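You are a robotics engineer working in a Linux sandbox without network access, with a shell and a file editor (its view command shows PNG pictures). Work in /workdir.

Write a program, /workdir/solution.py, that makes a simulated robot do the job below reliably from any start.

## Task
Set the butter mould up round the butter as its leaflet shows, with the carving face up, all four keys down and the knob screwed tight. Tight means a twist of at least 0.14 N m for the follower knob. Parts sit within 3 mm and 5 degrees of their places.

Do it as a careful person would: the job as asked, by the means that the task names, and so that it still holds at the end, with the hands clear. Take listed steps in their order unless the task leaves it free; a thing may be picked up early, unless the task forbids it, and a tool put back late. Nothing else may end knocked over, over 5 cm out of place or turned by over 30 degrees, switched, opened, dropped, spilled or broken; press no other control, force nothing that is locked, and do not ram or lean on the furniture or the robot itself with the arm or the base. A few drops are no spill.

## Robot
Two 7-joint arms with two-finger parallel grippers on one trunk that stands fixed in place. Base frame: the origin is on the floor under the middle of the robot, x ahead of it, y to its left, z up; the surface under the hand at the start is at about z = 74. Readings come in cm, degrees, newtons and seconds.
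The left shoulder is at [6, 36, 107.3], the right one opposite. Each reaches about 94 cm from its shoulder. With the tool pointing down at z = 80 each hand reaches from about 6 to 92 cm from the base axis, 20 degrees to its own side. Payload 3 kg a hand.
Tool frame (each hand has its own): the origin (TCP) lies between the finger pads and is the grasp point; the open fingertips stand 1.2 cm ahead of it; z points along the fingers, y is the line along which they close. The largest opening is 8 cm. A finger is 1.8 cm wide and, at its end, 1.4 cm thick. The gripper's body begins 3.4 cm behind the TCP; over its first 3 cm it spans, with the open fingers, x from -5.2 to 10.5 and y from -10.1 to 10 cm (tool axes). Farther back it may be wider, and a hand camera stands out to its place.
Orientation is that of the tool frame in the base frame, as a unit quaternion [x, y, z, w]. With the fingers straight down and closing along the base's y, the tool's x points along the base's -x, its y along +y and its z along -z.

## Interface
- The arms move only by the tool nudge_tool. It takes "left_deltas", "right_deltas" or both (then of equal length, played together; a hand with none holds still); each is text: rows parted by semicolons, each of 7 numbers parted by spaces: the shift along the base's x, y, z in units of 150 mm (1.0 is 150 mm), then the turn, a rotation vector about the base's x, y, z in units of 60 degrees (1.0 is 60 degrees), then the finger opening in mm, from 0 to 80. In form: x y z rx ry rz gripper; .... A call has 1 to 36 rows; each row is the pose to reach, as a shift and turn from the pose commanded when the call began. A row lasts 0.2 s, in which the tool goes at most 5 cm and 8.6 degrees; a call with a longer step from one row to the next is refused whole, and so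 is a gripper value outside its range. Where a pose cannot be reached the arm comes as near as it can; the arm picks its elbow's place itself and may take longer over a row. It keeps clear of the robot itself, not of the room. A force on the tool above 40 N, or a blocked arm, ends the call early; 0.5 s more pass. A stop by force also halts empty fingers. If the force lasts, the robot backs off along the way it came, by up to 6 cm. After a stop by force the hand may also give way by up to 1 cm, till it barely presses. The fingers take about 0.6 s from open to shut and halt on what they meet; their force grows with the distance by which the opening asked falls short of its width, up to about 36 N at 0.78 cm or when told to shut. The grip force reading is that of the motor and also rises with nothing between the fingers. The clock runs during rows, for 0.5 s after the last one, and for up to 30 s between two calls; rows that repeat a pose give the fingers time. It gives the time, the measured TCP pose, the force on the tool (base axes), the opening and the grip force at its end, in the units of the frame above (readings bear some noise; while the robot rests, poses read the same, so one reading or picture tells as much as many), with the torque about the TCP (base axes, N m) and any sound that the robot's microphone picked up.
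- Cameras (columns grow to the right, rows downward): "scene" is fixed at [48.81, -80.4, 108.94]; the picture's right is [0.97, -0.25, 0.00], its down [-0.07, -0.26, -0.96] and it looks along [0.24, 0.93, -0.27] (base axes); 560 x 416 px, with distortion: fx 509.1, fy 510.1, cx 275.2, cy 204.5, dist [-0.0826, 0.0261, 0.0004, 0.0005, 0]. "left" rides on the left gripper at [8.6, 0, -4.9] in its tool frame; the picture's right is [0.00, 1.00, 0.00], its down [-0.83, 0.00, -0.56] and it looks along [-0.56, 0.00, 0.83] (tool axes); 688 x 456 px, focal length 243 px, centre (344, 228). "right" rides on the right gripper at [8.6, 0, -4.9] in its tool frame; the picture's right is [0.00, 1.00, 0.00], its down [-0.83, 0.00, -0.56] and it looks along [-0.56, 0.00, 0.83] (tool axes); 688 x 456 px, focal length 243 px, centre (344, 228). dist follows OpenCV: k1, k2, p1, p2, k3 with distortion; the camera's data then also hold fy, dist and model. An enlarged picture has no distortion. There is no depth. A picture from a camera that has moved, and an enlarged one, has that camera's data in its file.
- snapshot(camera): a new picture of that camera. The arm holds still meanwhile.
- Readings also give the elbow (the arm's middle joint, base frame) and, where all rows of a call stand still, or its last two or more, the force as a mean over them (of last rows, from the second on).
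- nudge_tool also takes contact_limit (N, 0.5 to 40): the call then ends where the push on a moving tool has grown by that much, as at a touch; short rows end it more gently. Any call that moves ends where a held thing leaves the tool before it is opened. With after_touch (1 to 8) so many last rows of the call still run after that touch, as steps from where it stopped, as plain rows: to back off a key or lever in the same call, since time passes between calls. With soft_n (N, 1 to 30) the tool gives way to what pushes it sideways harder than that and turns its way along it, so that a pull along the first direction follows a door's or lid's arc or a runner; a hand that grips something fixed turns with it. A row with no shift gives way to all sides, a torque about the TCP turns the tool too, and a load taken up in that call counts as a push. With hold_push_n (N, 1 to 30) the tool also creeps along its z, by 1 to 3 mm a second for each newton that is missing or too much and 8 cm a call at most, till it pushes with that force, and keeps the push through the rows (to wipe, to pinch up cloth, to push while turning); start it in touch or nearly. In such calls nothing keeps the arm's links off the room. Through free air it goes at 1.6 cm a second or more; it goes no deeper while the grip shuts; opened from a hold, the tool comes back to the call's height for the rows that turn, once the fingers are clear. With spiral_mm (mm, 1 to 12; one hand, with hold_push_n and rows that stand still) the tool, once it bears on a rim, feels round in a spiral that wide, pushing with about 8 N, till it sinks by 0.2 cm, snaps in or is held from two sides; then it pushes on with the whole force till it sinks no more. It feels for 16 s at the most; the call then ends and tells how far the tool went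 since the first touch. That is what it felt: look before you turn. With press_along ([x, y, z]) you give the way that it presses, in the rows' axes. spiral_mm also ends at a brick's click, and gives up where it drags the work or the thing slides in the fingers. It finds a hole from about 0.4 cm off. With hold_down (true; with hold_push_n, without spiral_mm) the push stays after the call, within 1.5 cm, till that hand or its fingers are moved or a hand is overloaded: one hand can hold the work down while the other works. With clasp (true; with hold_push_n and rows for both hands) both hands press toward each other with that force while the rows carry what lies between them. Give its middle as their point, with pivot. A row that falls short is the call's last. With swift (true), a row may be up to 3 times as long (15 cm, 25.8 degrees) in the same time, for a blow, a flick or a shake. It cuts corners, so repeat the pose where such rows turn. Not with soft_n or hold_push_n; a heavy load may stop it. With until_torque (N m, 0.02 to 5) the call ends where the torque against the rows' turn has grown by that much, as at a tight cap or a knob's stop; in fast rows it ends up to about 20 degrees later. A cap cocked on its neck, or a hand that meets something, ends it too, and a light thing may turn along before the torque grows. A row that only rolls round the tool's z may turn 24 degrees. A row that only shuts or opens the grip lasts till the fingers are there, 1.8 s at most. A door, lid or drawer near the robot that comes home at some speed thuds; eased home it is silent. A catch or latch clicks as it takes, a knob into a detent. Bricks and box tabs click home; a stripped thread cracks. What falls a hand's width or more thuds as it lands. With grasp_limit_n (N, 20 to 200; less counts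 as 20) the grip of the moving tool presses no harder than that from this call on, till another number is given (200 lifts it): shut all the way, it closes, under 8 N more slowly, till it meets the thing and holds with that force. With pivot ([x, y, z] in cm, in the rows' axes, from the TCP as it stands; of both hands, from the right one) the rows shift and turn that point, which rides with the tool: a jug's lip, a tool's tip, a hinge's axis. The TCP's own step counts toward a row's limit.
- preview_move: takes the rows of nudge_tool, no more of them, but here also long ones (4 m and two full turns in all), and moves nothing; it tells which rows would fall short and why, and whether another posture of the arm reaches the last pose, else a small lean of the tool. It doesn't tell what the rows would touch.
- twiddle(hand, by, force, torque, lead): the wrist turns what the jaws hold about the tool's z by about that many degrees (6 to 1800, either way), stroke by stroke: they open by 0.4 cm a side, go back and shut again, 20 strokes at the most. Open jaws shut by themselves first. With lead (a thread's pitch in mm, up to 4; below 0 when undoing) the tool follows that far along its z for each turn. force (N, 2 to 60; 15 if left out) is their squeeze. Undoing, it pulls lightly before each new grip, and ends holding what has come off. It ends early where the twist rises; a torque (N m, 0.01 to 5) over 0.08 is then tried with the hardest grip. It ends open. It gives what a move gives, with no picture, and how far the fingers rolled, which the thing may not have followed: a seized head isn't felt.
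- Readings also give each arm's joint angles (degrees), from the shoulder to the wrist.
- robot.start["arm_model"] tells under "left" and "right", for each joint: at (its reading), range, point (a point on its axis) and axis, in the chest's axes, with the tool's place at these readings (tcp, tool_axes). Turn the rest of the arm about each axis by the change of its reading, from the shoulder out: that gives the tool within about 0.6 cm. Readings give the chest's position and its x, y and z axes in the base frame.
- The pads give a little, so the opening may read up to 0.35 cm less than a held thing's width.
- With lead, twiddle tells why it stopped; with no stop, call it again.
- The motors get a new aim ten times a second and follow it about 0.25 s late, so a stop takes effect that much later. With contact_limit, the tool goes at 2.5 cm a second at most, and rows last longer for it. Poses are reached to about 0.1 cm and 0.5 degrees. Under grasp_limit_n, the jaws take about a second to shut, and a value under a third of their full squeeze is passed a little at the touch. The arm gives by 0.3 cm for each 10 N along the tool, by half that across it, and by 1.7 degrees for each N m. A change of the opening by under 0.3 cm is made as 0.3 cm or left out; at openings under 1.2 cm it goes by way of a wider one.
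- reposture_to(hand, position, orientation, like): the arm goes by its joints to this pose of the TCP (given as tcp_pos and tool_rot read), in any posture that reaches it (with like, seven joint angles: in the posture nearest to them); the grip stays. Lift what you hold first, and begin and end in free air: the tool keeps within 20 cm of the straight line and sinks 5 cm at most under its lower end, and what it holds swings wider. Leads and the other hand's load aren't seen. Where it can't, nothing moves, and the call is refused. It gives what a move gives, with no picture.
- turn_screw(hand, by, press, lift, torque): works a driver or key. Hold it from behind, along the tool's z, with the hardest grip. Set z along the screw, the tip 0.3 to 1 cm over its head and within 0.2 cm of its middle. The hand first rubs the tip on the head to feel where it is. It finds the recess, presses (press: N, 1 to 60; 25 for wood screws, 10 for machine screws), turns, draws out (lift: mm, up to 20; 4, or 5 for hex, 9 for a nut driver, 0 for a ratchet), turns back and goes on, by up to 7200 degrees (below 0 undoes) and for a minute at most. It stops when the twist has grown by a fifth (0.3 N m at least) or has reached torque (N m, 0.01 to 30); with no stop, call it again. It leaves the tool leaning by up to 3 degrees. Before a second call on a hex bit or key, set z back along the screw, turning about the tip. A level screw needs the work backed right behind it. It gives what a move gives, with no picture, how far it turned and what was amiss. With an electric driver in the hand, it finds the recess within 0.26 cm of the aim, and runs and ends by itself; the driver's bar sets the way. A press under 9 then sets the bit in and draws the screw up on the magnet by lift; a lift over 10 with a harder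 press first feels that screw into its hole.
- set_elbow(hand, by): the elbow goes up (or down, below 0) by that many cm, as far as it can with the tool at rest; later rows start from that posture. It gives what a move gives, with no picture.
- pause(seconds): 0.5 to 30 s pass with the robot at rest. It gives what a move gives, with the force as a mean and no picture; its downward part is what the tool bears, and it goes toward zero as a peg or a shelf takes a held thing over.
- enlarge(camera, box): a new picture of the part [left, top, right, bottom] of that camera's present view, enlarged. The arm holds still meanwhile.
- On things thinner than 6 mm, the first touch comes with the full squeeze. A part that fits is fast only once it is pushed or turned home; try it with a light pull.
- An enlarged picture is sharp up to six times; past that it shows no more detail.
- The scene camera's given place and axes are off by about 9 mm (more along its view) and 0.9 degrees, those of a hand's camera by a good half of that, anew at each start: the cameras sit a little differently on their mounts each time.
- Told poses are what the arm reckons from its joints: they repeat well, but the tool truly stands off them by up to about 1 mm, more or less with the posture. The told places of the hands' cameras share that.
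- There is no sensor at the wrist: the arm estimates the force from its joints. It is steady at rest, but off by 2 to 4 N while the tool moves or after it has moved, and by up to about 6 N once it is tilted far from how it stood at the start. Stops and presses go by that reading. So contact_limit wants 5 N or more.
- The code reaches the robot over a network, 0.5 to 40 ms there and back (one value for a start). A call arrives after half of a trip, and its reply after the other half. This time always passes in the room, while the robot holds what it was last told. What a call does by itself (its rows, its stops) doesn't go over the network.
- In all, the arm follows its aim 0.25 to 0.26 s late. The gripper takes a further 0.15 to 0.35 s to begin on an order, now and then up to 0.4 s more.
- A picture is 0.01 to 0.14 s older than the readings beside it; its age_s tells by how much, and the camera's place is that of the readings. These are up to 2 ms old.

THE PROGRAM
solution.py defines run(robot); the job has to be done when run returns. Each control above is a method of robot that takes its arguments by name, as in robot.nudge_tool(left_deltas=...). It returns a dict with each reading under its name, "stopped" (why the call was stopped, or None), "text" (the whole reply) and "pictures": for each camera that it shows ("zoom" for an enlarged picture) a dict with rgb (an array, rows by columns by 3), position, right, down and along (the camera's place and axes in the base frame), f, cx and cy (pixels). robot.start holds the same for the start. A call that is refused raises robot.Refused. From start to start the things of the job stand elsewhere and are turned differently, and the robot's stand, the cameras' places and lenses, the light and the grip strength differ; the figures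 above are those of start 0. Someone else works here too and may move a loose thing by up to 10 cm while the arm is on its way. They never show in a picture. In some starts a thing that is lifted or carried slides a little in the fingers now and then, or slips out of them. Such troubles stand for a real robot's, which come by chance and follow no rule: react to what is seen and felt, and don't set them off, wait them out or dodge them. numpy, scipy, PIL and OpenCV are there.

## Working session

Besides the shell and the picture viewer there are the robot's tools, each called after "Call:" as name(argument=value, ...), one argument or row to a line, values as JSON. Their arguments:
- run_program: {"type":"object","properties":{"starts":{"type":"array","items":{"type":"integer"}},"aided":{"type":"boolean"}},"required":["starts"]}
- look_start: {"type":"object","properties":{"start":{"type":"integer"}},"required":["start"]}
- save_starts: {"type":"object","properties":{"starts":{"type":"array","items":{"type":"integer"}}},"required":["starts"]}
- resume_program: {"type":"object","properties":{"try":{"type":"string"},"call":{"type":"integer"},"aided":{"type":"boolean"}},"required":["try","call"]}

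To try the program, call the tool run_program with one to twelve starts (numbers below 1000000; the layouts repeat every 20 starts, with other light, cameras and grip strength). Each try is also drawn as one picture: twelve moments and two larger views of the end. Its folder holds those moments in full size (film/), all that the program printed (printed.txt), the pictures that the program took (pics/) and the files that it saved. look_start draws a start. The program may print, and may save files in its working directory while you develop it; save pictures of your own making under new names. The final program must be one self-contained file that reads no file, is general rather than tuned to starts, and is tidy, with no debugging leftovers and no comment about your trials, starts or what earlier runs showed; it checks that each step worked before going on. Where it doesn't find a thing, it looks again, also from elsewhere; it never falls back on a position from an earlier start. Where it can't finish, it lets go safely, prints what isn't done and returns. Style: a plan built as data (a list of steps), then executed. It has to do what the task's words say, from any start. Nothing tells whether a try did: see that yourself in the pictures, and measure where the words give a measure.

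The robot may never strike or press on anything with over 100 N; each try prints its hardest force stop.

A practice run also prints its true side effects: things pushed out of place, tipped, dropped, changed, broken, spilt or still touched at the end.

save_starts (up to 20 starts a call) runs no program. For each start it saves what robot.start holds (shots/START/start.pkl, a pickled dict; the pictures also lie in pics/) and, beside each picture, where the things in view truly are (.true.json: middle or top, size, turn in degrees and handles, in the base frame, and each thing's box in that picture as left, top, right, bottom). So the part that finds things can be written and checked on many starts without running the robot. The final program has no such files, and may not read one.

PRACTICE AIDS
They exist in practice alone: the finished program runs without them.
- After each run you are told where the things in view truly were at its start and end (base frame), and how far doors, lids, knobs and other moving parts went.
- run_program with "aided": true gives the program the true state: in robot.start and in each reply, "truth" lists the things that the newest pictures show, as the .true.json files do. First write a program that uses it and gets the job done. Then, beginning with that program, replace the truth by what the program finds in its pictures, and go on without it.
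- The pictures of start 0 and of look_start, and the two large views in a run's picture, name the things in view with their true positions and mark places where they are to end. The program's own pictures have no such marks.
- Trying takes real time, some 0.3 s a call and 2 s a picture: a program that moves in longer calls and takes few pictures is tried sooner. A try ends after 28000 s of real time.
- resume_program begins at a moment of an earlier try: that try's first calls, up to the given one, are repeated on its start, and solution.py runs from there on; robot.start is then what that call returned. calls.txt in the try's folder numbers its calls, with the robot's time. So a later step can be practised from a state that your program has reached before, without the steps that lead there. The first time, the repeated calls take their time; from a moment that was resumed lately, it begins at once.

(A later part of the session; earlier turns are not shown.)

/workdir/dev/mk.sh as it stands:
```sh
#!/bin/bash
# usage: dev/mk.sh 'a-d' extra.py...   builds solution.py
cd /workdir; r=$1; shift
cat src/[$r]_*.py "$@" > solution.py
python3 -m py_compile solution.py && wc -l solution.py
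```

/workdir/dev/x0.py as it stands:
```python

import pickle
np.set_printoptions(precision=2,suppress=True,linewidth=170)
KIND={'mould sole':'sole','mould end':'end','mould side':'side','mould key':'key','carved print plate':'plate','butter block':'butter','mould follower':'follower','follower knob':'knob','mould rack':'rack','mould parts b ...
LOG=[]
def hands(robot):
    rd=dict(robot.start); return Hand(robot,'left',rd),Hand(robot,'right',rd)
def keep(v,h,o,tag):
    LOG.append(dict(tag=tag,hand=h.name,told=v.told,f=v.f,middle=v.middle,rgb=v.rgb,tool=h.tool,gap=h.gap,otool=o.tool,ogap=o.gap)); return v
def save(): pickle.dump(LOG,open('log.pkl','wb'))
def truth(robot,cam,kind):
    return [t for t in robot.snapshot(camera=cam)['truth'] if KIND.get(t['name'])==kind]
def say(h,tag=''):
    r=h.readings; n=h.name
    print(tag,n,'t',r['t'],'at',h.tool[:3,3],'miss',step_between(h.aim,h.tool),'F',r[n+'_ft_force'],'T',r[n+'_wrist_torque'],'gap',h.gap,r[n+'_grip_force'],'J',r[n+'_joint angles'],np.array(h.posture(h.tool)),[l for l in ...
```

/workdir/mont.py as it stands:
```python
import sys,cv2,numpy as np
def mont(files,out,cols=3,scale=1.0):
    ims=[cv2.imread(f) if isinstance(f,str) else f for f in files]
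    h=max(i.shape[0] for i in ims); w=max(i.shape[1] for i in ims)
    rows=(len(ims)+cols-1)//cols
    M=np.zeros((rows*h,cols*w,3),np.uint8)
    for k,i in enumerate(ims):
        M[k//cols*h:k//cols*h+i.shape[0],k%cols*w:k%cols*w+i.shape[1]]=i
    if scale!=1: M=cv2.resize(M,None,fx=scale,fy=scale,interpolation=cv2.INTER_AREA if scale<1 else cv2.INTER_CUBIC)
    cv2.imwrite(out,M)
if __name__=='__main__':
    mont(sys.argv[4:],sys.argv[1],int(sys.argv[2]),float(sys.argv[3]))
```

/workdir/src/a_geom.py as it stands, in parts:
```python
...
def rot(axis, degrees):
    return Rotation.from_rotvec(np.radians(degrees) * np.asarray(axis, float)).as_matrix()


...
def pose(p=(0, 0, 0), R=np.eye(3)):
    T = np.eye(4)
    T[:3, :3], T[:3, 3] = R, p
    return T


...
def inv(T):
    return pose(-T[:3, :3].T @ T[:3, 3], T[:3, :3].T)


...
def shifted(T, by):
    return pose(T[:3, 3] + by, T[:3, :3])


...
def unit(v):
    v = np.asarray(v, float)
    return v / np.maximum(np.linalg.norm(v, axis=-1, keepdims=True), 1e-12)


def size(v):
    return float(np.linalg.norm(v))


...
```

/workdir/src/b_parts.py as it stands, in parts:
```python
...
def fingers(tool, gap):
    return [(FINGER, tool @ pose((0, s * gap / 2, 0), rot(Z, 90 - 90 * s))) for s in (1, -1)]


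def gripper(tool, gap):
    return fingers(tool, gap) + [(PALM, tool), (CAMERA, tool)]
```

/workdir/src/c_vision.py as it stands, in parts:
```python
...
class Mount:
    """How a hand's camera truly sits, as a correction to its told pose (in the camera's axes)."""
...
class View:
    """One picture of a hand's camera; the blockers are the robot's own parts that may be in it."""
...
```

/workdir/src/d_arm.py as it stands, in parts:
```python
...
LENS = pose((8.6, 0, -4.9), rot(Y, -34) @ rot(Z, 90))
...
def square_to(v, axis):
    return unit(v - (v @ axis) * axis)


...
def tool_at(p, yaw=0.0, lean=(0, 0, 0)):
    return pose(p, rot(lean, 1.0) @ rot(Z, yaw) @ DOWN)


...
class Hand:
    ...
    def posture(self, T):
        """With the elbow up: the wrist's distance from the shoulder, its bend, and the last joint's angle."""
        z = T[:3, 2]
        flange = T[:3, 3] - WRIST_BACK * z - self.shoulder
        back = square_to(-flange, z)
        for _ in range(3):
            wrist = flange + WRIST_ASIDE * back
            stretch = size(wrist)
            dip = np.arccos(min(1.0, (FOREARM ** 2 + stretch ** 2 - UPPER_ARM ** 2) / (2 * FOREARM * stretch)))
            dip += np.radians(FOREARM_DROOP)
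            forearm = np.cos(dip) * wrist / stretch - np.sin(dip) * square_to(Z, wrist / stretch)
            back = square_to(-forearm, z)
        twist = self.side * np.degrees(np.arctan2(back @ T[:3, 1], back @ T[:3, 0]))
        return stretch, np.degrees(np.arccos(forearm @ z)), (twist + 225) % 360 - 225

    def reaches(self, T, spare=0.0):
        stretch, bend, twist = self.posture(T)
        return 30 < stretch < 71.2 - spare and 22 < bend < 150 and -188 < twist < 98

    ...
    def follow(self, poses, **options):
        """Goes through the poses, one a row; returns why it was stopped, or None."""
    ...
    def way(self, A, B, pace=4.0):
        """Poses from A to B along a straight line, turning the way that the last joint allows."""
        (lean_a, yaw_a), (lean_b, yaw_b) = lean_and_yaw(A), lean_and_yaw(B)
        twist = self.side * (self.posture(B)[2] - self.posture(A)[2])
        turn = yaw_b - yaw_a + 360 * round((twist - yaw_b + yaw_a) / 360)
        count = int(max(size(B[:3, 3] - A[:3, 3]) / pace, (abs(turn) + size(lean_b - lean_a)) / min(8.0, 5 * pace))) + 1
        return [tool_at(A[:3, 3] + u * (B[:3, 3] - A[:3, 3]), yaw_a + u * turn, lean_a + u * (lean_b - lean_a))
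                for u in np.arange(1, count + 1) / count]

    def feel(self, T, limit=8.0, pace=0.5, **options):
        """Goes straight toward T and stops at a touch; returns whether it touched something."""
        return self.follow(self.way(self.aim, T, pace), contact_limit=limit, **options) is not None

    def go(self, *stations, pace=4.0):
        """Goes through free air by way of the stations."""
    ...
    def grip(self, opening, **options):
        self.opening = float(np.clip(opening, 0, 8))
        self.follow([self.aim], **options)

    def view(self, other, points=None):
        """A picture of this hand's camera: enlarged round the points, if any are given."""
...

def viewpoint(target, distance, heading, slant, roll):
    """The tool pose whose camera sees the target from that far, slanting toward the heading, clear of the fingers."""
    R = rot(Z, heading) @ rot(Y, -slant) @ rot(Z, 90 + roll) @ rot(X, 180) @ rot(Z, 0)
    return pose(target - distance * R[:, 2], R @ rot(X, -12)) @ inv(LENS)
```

```bash
cd /workdir
python3 - <<'E'
s=open('/workdir/src/d_arm.py').read()
s=s.replace('''        """With the elbow up: the wrist's distance from the shoulder, its bend, and the last joint's angle."""''','''        """With the elbow up: the wrist's distance from the shoulder, and the angles of the last three joints."""''')
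s=s.replace('''        return stretch, np.degrees(np.arccos(forearm @ z)), (twist + 225) % 360 - 225
''','''        roll, bend = np.degrees(np.arccos(np.clip([square_to(z, forearm) @ square_to(-Z, forearm), forearm @ z], -1, 1)))
        return stretch, roll, bend, (twist + 225) % 360 - 225
''')
s=s.replace('''        stretch, bend, twist = self.posture(T)
        return 30 < stretch < 71.2 - spare and 22 < bend < 150 and -188 < twist < 98''','''        stretch, roll, bend, twist = self.posture(T)
        return 30 < stretch < 71.2 - spare and roll < 90 and 25 < bend < 150 and -188 < twist < 98''')
s=s.replace("self.posture(B)[2] - self.posture(A)[2]","self.posture(B)[3] - self.posture(A)[3]")
s=s[:s.index('def viewpoint')]+'''def viewpoint(target, distance, heading, slant=22.0):
    """The tool pose whose camera sees the target clear of the fingers, its line of sight slanting toward the heading."""
    R = rot(Z, heading) @ rot(Y, -slant) @ rot(Z, 90) @ rot(X, 180)
    return pose(target - distance * R[:, 2], R @ rot(X, -12)) @ inv(LENS)
'''
open('/workdir/src/d_arm.py','w').write(s)
s=open('/workdir/dev/x0.py').read()
s=s.replace("LOG=[]","LOG=[]\n_f=open('log.txt','w')\ndef log(*a): print(*a,file=_f,flush=True)").replace("    print(tag,n","    log(tag,n")
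open('/workdir/dev/x0.py','w').write(s)
E
cat > dev/x1.py <<'E'
def run(robot):
    L,R=hands(robot)
    so=[t for t in robot.start['truth'] if t['name']=='mould sole'][0]['centre']; so=np.array([so[0],so[1],76.8])
    for h,o in((L,R),(R,L)):
        h.go(viewpoint(np.array([66,27*h.side,74.]),46,0,10)); say(h)
    for h,o in((L,R),(R,L)):
        keep(h.view(o),h,o,'over')
    for h,o in((L,R),(R,L)):
        d=(so-h.shoulder)*[1,1,0]; head=np.degrees(np.arctan2(d[1],d[0])); tg=so-unit(d)*max(0,size(d)-70)
        for turn,slant in((0,25),(90,32),(180,8)):
            T=viewpoint(tg,27,head-turn*h.side,slant); log(h.reaches(T),h.posture(T))
            h.go(T)
            say(h); keep(h.view(o),h,o,'cal')
        h.go(viewpoint(np.array([58,42*h.side,74.]),40,0,22))
    save()
E
dev/mk.sh a-d dev/x0.py dev/x1.py
```

```text
795 solution.py
```

Call:
run_program(
  starts=[11],
  aided=true,
)

```text
start 11: the program ran to its end; ended at 34 s after 20 calls; force stops 0; side effects: none; picture: runs/008_start11/film.png
truly, at the start (base frame, cm): mould sole middle [75.0, -15.6, 75.4], turned -2.0 degrees; mould end middle [73.0, 25.5, 78.5], turned -99.0 degrees; mould side middle [83.5, 14.8, 78.0], turned -99.0 degrees; mould end middle [72.1, 19.6, 78.5], turned -99.0 degrees; mould side middle [88.9, 14.0, 78.0], turned -99.0 degrees; mould key middle [76.5, 12.3, 77.2], turned -99.0 degrees; mould key middle [75.6, 6.4, 77.2], turned -99.0 degrees; mould key middle [71.6, 13.1, 77.2], turned -99.0 degrees; mould key middle [70.7, 7.2, 77.2], turned -99.0 degrees; carved print plate middle [76.0, -36.0, 75.8], turned -90.0 degrees; butter block middle [88.5, -35.9, 77.4], turned 45.0 degrees; mould follower middle [57.6, -41.0, 76.4],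 turned 55.0 degrees; follower knob middle [58.4, 10.4, 75.7], turned 152.0 degrees; mould rack middle [77.1, 15.8, 74.9], turned -99.0 degrees; striped shirt middle [77.2, 44.6, 77.0], its own corners (two of the hem, then the upper outer ends) [[78.3, 41.4, 74.9], [79.0, 44.0, 74.1], [85.8, 50.4, 74.1], [67.2, 41.8, 74.2]], the middle of its top edge [75.5, 48.9, 74.2], 21% lying open
truly, at the end (base frame, cm): mould sole middle [75.0, -15.6, 75.4], turned -2.0 degrees; mould end middle [73.0, 25.5, 78.5], turned -99.0 degrees; mould side middle [83.5, 14.8, 78.0], turned -99.0 degrees; mould end middle [72.1, 19.6, 78.5], turned -99.0 degrees; mould side middle [88.9, 14.0, 78.0], turned -99.0 degrees; mould key middle [76.5, 12.3, 77.2], turned -99.0 degrees; mould key middle [75.6, 6.4, 77.2], turned -99.0 degrees; mould key middle [71.6, 13.1, 77.2], turned -99.0 degrees; mould key middle [70.7, 7.2, 77.2], turned -99.0 degrees; carved print plate middle [76.0, -36.0, 75.8], turned -90.0 degrees; butter block middle [88.5, -35.9, 77.4], turned 45.0 degrees; mould follower middle [57.6, -41.0, 76.4], turned 55.0 degrees; follower knob middle [58.4, 10.4, 75.7], turned 152.0 degrees; striped shirt middle [77.2, 44.6, 77.0], its own corners (two of the hem, then the upper outer ends) [[78.3, 41.4, 74.9], [79.0, 44.0, 74.1], [85.8, 50.4, 74.1], [67.2, 41.8, 74.2]], the middle of its top edge [75.5, 48.9, 74.2], 21% lying open; mould parts board middle [76.0, -36.0, 74.6], turned -90.0 degrees
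```

```bash
cd /workdir && cat runs/008_start11/log.txt | cut -c1-260 | head -20; cat >> dev/vt.py <<'E'

def load_log(path,mounts=None):
    mounts=mounts or {'left':Mount(),'right':Mount()}
    out=[]
    for l in pickle.load(open(path,'rb')):
        T=l['told']; pic=dict(right=T[:3,0],down=T[:3,1],along=T[:3,2],position=T[:3,3],f=l['f'],cx=l['middle'][0]+0.5,cy=l['middle'][1]+0.5,rgb=l['rgb'])
        v=View(pic,mounts[l['hand']],fingers(l['tool'],l['gap'])+gripper(l['otool'],l['ogap'])); v.tag=l['tag']; v.hand=l['hand']; v.log=l; out.append(v)
    return out
E
python3 - <<'E'
exec(open('/workdir/dev/vt.py').read())
V=load_log('runs/008_start11/log.pkl')
mont([v.rgb[...,::-1] for v in V],'v/o.png',3,0.8)
E
```

```text
 left t 1.4 at [ 65.4   27.06 112.67] miss [-0.01  0.06 -0.05 -0.24  0.06 -0.09] F [-1.4, -0.4, -1.4] T [0.14, -0.35, -0.04] gap 8.0 0.0 J [6.8, 15.7, 1.4, 87.6, 1.5, 88.7, 7.9] [62.09  1.86 88.66  7.57] []
 right t 2.9 at [ 65.39 -27.06 112.69] miss [-0.02 -0.06 -0.03 -0.22 -0.07  0.14] F [0.3, -0.9, 0.6] T [0.05, 0.06, 0.0] gap 8.0 0.0 J [4.8, 15.8, 3.8, 87.5, 0.5, 88.8, 8.4] [62.08  1.43 88.6   7.77] []
True (58.38059311263678, np.float64(0.0), np.float64(52.38599626934449), np.float64(0.0))
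 left t 5.4 at [60.03 -4.34 96.84] miss [ 0.01  0.06  0.01 -0.01  0.23 -0.04] F [-0.3, 2.1, -0.3] T [-0.19, -0.09, -0.01] gap 8.0 0.0 J [24.7, 26.8, 13.8, 98.2, -7.6, 53.1, 4.6] [58.42  0.19 52.64 -0.22] []
True (62.527623879771824, np.float64(11.303434349407361), np.float64(61.704307419025405), np.float64(-101.85340949534867))
 left t 8.6 at [65.09 -1.9  96.39] miss [ 0.02  0.04  0.02  0.15  0.21 -0.04] F [-1.1, -1.5, -1.4] T [0.25, -0.13, 0.15] gap 8.0 0.1 J [6.4, 37.7, 30.9, 86.0, -9.5, 61.9, -90.3] [  62.63   11.22   62.16 -101.82] []
True (53.560050211742364, np.float64(8.537736462515939e-07), np.float64(34.44786048120794), np.float64(-180.0))
 left t 12.0 at [59.36 -3.93 96.69] miss [ 0.01 -0.03 -0.01 -0.04 -0.27  0.06] F [-0.9, -0.1, -0.2] T [0.1, -0.22, 0.09] gap 8.0 0.1 J [-4.9, 28.4, 45.0, 109.6, -31.4, 38.8, -159.9] [  53.5     0.27   34.09 -179.72] []
True (58.380593112636795, np.float64(0.0), np.float64(52.385996269344524), np.float64(0.0))
 right t 20.7 at [ 70.66 -16.84  96.83] miss [-0.02  0.04  0.    0.03 -0.01  0.09] F [1.4, -0.1, 1.1] T [-0.11, 0.25, -0.02] gap 8.0 0.1 J [10.0, 26.2, 7.4, 98.6, -4.1, 52.5, 2.4] [58.37  0.03 52.36 -0.09] []
True (62.52762387977185, np.float64(11.303434349407395), np.float64(61.70430741902546), np.float64(-101.85340949534863))
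 right t 23.9 at [ 74.54 -20.9   96.41] miss [-0.01  0.03  0.04  0.33  0.05  0.27] F [0.6, 0.4, 0.6] T [-0.08, 0.1, 0.06] gap 8.0 0.2 J [-9.2, 36.0, 24.6, 86.4, -4.4, 61.2, -93.4] [  62.54   11.66   61.84 -102.33] []
True (53.56005021174236, np.float64(0.0), np.float64(34.447860481207876), np.float64(-179.99999999999997))
 right t 27.3 at [ 69.91 -17.14  96.71] miss [ 0.03 -0.03  0.01 -0.07  0.06  0.09] F [1.5, 0.6, 1.8] T [-0.11, 0.32, 0.03] gap 8.0 0.1 J [-19.0, 25.9, 38.0, 109.8, -25.2, 37.6, -163.9] [  53.61    0.04   34.59 -180.09] []
```

View /workdir/v/o.png

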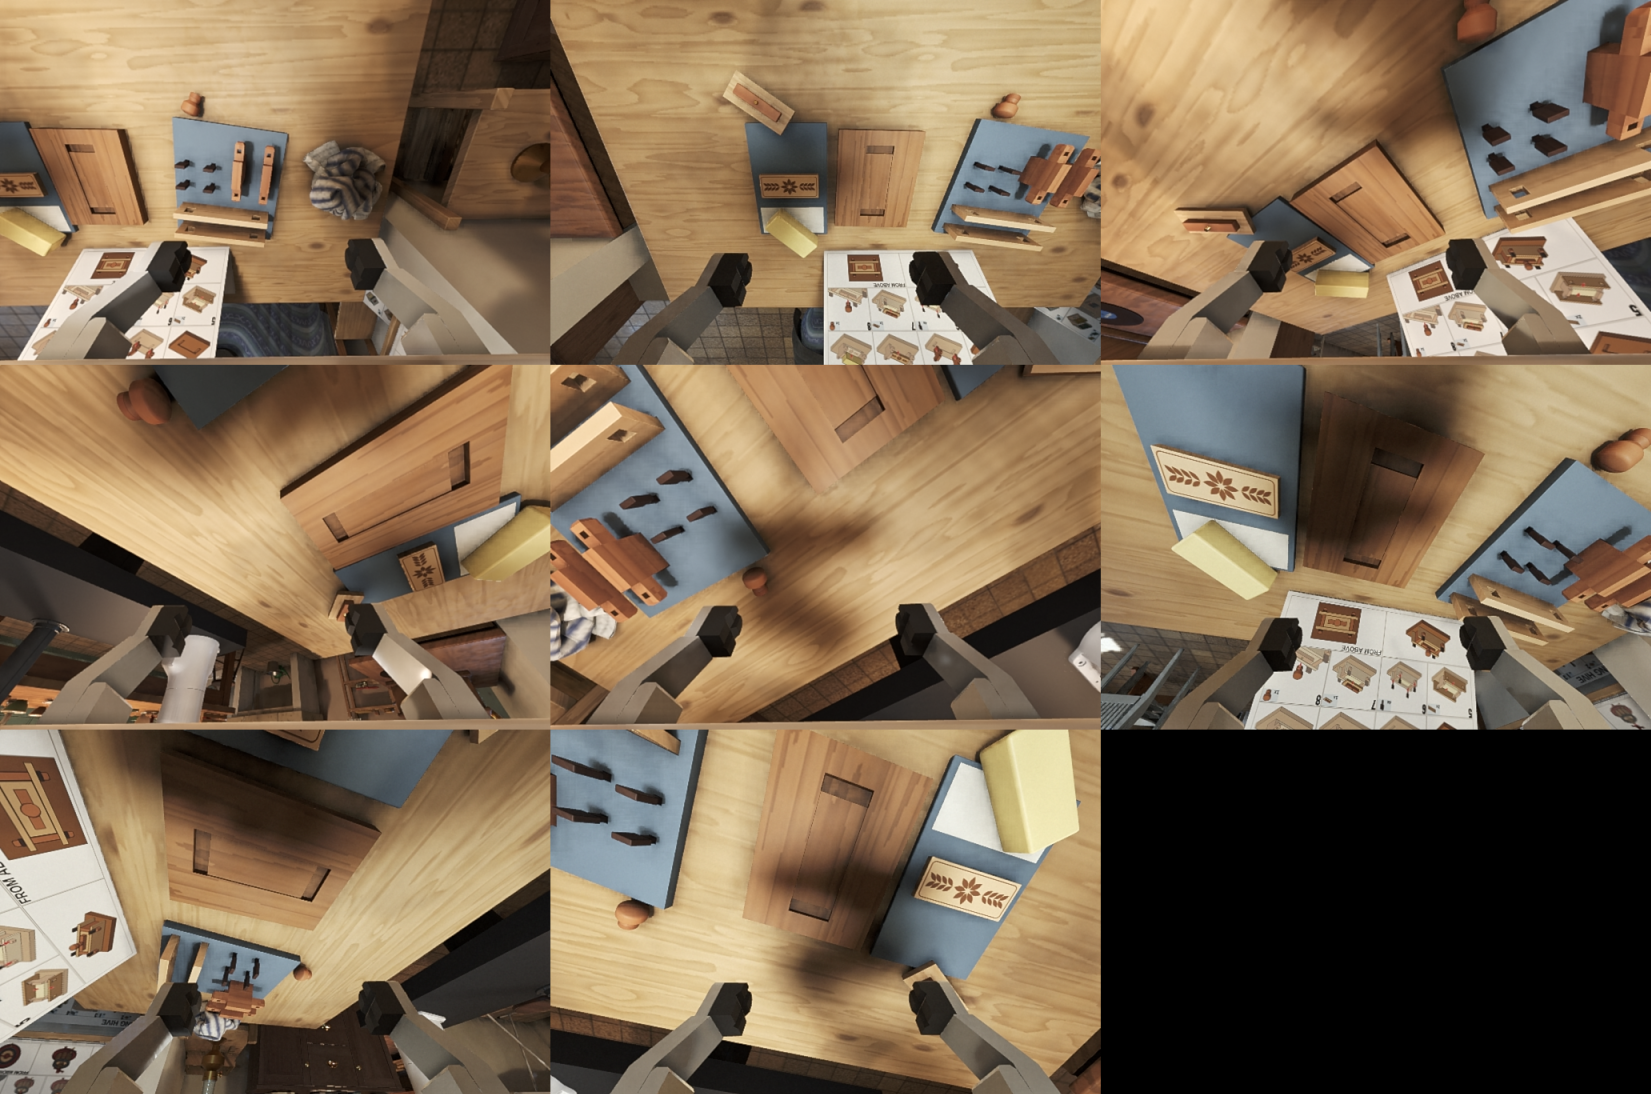

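```bash
cd /workdir && cat > dev/x2.py <<'E'
def run(robot):
    L,R=hands(robot)
    def tr(cam,*kinds):
        t=robot.snapshot(camera=cam)['truth']
        for x in t:
            if KIND.get(x['name']) in kinds: log('   ',x['name'],x['centre'],x['yaw'],x['tilt'],{k:v for k,v in x.items() if k not in('name','centre','yaw','tilt','size','foot_top_z','box')})
    R.go(tool_at((55,-42,100)))
    n=rot(Z,-9)@X; top=np.array([88.9,14.0,81.2])
    G=tool_at(top-0.37*n+0.43*Z,-99,np.cross(-Z,n)*23); log(L.posture(G))
    L.opening=4.0
    L.go(shifted(G,8*Z)); L.feel(G); say(L,'pre'); keep(L.view(R),L,R,'pre')
    L.grip(0,grasp_limit_n=20); say(L,'shut'); keep(L.view(R),L,R,'shut'); tr('left','side','rack')
    L.feel(shifted(G,0.6*Z),15,0.3); say(L,'lift');
    L.feel(shifted(G,3*Z),15,0.3); say(L,'lift'); keep(L.view(R),L,R,'lift'); tr('left','side','rack')
    robot.pause(seconds=10); tr('left','side')
    L.grip(0,grasp_limit_n=200); robot.pause(seconds=10); say(L,'hard'); tr('left','side'); keep(L.view(R),L,R,'hard')
    L.feel(shifted(G,0.05*Z),10,0.3); say(L,'back'); L.grip(4.0); L.aim=L.tool; L.go(shifted(G,10*Z)); tr('left','side','rack')
    # butter
    n=rot(Z,-45)@X; b=np.array([88.5,-35.9,77.4]); a=rot(Z,45)@X
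    G=tool_at(b-1.5*a+0.9*Z,45+180,np.cross(-Z,a)*22); log(R.posture(G))
    G=tool_at(b-1.5*a+0.9*Z,45+180,np.cross(-Z,a)*22); R.opening=8
    R.go(shifted(G,10*Z)); R.feel(G); say(R,'pre')
    for g in(5.6,5.3,5.0):
        R.grip(g); say(R,'butter %s'%g)
    R.grip(0,grasp_limit_n=20); say(R,'butter 20')
    R.go(shifted(G,5*Z)); say(R,'up'); tr('right','butter'); keep(R.view(L),R,L,'butter')
    R.feel(G,8,0.3); R.grip(8,grasp_limit_n=200); R.aim=R.tool; R.go(shifted(G,8*Z)); tr('right','butter'); keep(R.view(L),R,L,'butter')
    R.go(tool_at((55,-42,100)))
    # knob: axis heading
    tr('left','knob')
    # rack drag
    L.opening=2.0; p=np.array([77.1,15.8,77.0])+rot(Z,-99)@np.array([0,-9.5,0])
    L.go(tool_at(p+16*Z,-9+0)); 
    p=np.array([77.1,15.8,77.0])+rot(Z,-99)@np.array([6.5,-10,0])
    L.opening=0; G=tool_at(p,-99); L.go(shifted(G,14*Z)); L.feel(shifted(G,-0.5*Z)); say(L,'rack')
    A=L.aim; L.follow([shifted(A,np.array([-0.5*k,0,0])) for k in range(1,4)],hold_push_n=12); say(L,'drag'); tr('left','rack')
    L.aim=L.tool; L.follow(L.way(L.aim,shifted(L.aim,12*Z)))
    save()
E
dev/mk.sh a-d dev/x0.py dev/x2.py
```

```text
818 solution.py
```

Call:
run_program(
  starts=[11],
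  aided=true,
)

```text
start 11: the program ran to its end; ended at 84 s after 43 calls; force stops 0; side effects: none; picture: runs/009_start11/film.png
truly, at the start (base frame, cm): mould sole middle [75.0, -15.6, 75.4], turned -2.0 degrees; mould end middle [73.0, 25.5, 78.5], turned -99.0 degrees; mould side middle [83.5, 14.8, 78.0], turned -99.0 degrees; mould end middle [72.1, 19.6, 78.5], turned -99.0 degrees; mould side middle [88.9, 14.0, 78.0], turned -99.0 degrees; mould key middle [76.5, 12.3, 77.2], turned -99.0 degrees; mould key middle [75.6, 6.4, 77.2], turned -99.0 degrees; mould key middle [71.6, 13.1, 77.2], turned -99.0 degrees; mould key middle [70.7, 7.2, 77.2], turned -99.0 degrees; carved print plate middle [76.0, -36.0, 75.8], turned -90.0 degrees; butter block middle [88.5, -35.9, 77.4], turned 45.0 degrees; mould follower middle [57.6, -41.0, 76.4], turned 55.0 degrees; follower knob middle [58.4, 10.4, 75.7], turned 152.0 degrees; mould rack middle [77.1, 15.8, 74.9], turned -99.0 degrees; striped shirt middle [77.2, 44.6, 77.0], its own corners (two of the hem, then the upper outer ends) [[78.3, 41.4, 74.9], [79.0, 44.0, 74.1], [85.8, 50.4, 74.1], [67.2, 41.8, 74.2]], the middle of its top edge [75.5, 48.9, 74.2], 21% lying open
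truly, at the end (base frame, cm): mould sole middle [75.0, -15.6, 75.4], turned -2.0 degrees; mould end middle [71.8, 25.4, 78.5], turned -99.0 degrees; mould side middle [82.1, 14.6, 78.0], turned -99.0 degrees; mould end middle [70.8, 19.5, 78.5], turned -99.0 degrees; mould side middle [86.0, 14.0, 76.5], turned -99.0 degrees; mould key middle [75.0, 12.2, 77.2], turned -99.0 degrees; mould key middle [74.0, 6.3, 77.2], turned -99.0 degrees; mould key middle [70.1, 13.0, 77.2], turned -99.0 degrees; mould key middle [69.1, 7.1, 77.2], turned -99.0 degrees; carved print plate middle [76.0, -36.0, 75.8], turned -90.0 degrees; butter block middle [88.5, -35.9, 77.4], turned 45.0 degrees; mould follower middle [57.6, -41.0, 76.4], turned 55.0 degrees; follower knob middle [56.8, 8.6, 75.7], turned -137.0 degrees; mould rack middle [75.8, 15.6, 74.9], turned -99.0 degrees; mould parts board middle [76.0, -36.0, 74.6], turned -90.0 degrees; striped shirt middle [77.2, 44.6, 77.0], its own corners (two of the hem, then the upper outer ends) [[78.3, 41.4, 74.9], [79.0, 44.0, 74.1], [85.8, 50.4, 74.1], [67.2, 41.8, 74.2]], the middle of its top edge [75.5, 48.9, 74.2], 21% lying open
```

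```bash
cd /workdir && cat runs/009_start11/log.txt | sed 's/ J \[[^]]*\] \[[^]]*\]//' | cut -c1-240; python3 - <<'E'
exec(open('/workdir/dev/vt.py').read())
V=load_log('runs/009_start11/log.pkl')
mont([v.rgb[...,::-1] for v in V],'v/o.png',3,0.75)
E
```

```text
(69.95057749599873, np.float64(4.211188546576376), np.float64(34.56886017320046), np.float64(-80.89228883782363))
pre left t 9.3 at [88.54 14.1  81.64] miss [ 0.01  0.04  0.01 -0.19  0.11  0.19] F [-0.8, 0.2, 1.1] T [0.03, -0.16, 0.04] gap 4.0 0.0 []
shut left t 10.9 at [88.51 14.1  81.68] miss [-0.02  0.04  0.05 -0.17  0.27  0.18] F [-1.6, 0.5, 1.2] T [0.02, -0.11, 0.04] gap 1.6 17.6 []
    mould side [83.5, 14.8, 78.0] -99.0 0 {}
    mould side [88.9, 14.0, 78.0] -99.0 1 {}
    mould rack [77.1, 15.8, 74.9] -99.0 0 {}
lift left t 11.9 at [88.44 14.04 82.13] miss [-0.09 -0.02 -0.1  -0.09  0.51  0.28] F [-3.0, 0.0, -1.1] T [0.14, 0.01, -0.01] gap 1.56 16.8 []
lift left t 14.3 at [88.5  14.06 84.61] miss [-0.03  0.   -0.02 -0.19  0.11  0.19] F [-0.2, 1.1, -1.3] T [0.02, -0.13, -0.17] gap 1.36 23.8 []
    mould side [83.5, 14.8, 78.0] -99.0 0 {}
    mould side [89.7, 13.8, 80.8] -99.0 15 {}
    mould rack [77.1, 15.8, 74.9] -99.0 0 {}
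    mould side [83.5, 14.8, 78.0] -99.0 0 {}
    mould side [89.7, 13.8, 80.8] -99.0 15 {}
hard left t 25.7 at [88.51 14.06 84.61] miss [-0.02  0.   -0.02 -0.19  0.11  0.19] F [-0.1, 1.0, -1.0] T [0.02, -0.12, -0.17] gap 1.36 24.1 []
    mould side [83.5, 14.8, 78.0] -99.0 0 {}
    mould side [89.7, 13.8, 80.8] -99.0 16 {}
back left t 39.0 at [88.57 14.1  82.89] miss [0. 0. 0. 0. 0. 0.] F [-0.9, 0.7, -0.3] T [0.09, -0.18, -0.04] gap 1.36 23.6 ["stopped in row 10 (left hand): the force on the tool changed by as much as was asked; the commanded pose now lies on
    mould side [83.4, 14.8, 78.0] -99.0 0 {}
    mould side [87.3, 14.3, 76.5] -99.0 90 {}
    mould rack [77.1, 15.8, 74.9] -99.0 0 {}
(68.8493797828461, np.float64(25.123247515704232), np.float64(40.79787184620556), np.float64(114.84040480804049))
pre right t 50.6 at [ 87.44 -36.93  78.3 ] miss [ 0.    0.03 -0.   -0.07  0.13  0.04] F [-0.2, -0.8, 2.0] T [0.09, 0.1, 0.09] gap 8.0 0.0 []
butter 5.6 right t 51.8 at [ 87.44 -36.95  78.28] miss [ 0.    0.01 -0.02 -0.04  0.14 -0.06] F [0.0, -0.7, 1.8] T [0.06, 0.09, 0.1] gap 5.6 0.0 []
butter 5.3 right t 53.0 at [ 87.43 -36.95  78.29] miss [-0.01  0.01 -0.01 -0.04  0.14 -0.06] F [0.0, -0.6, 1.8] T [0.08, 0.09, 0.09] gap 5.2 2.8 []
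butter 5.0 right t 54.7 at [ 87.44 -36.95  78.29] miss [ 0.    0.01 -0.01 -0.07  0.13  0.04] F [-0.1, -0.5, 1.9] T [0.06, 0.08, 0.09] gap 5.16 5.6 []
butter 20 right t 55.8 at [ 87.44 -36.95  78.29] miss [ 0.    0.01 -0.01 -0.07  0.13  0.04] F [0.0, -0.6, 1.9] T [0.06, 0.09, 0.13] gap 4.8 15.2 []
up right t 56.9 at [ 87.41 -36.95  83.23] miss [-0.03  0.01 -0.07 -0.11  0.24  0.05] F [0.7, -0.7, -1.2] T [-0.06, 0.22, 0.14] gap 4.8 16.6 []
    butter block [88.4, -35.9, 82.4] 45.0 0 {}
    butter block [88.5, -35.9, 77.4] 45.0 0 {}
    follower knob [58.4, 10.4, 75.7] 152.0 77 {}
rack left t 81.5 at [66.24 10.93 77.05] miss [0. 0. 0. 0. 0. 0.] F [-1.4, 1.0, -1.6] T [-0.14, -0.24, -0.15] gap 0.0 18.5 ["stopped in row 30 (left hand): the force on the tool changed by as much as was asked; the commanded pose now lies on
drag left t 82.6 at [65.3  10.87 77.04] miss [ 0.56 -0.06 -0.01 -0.21 -0.63 -0.  ] F [9.4, -0.7, 13.4] T [0.21, -0.07, -0.14] gap 0.0 18.8 []
    mould rack [76.2, 15.7, 74.9] -99.0 0 {}
```

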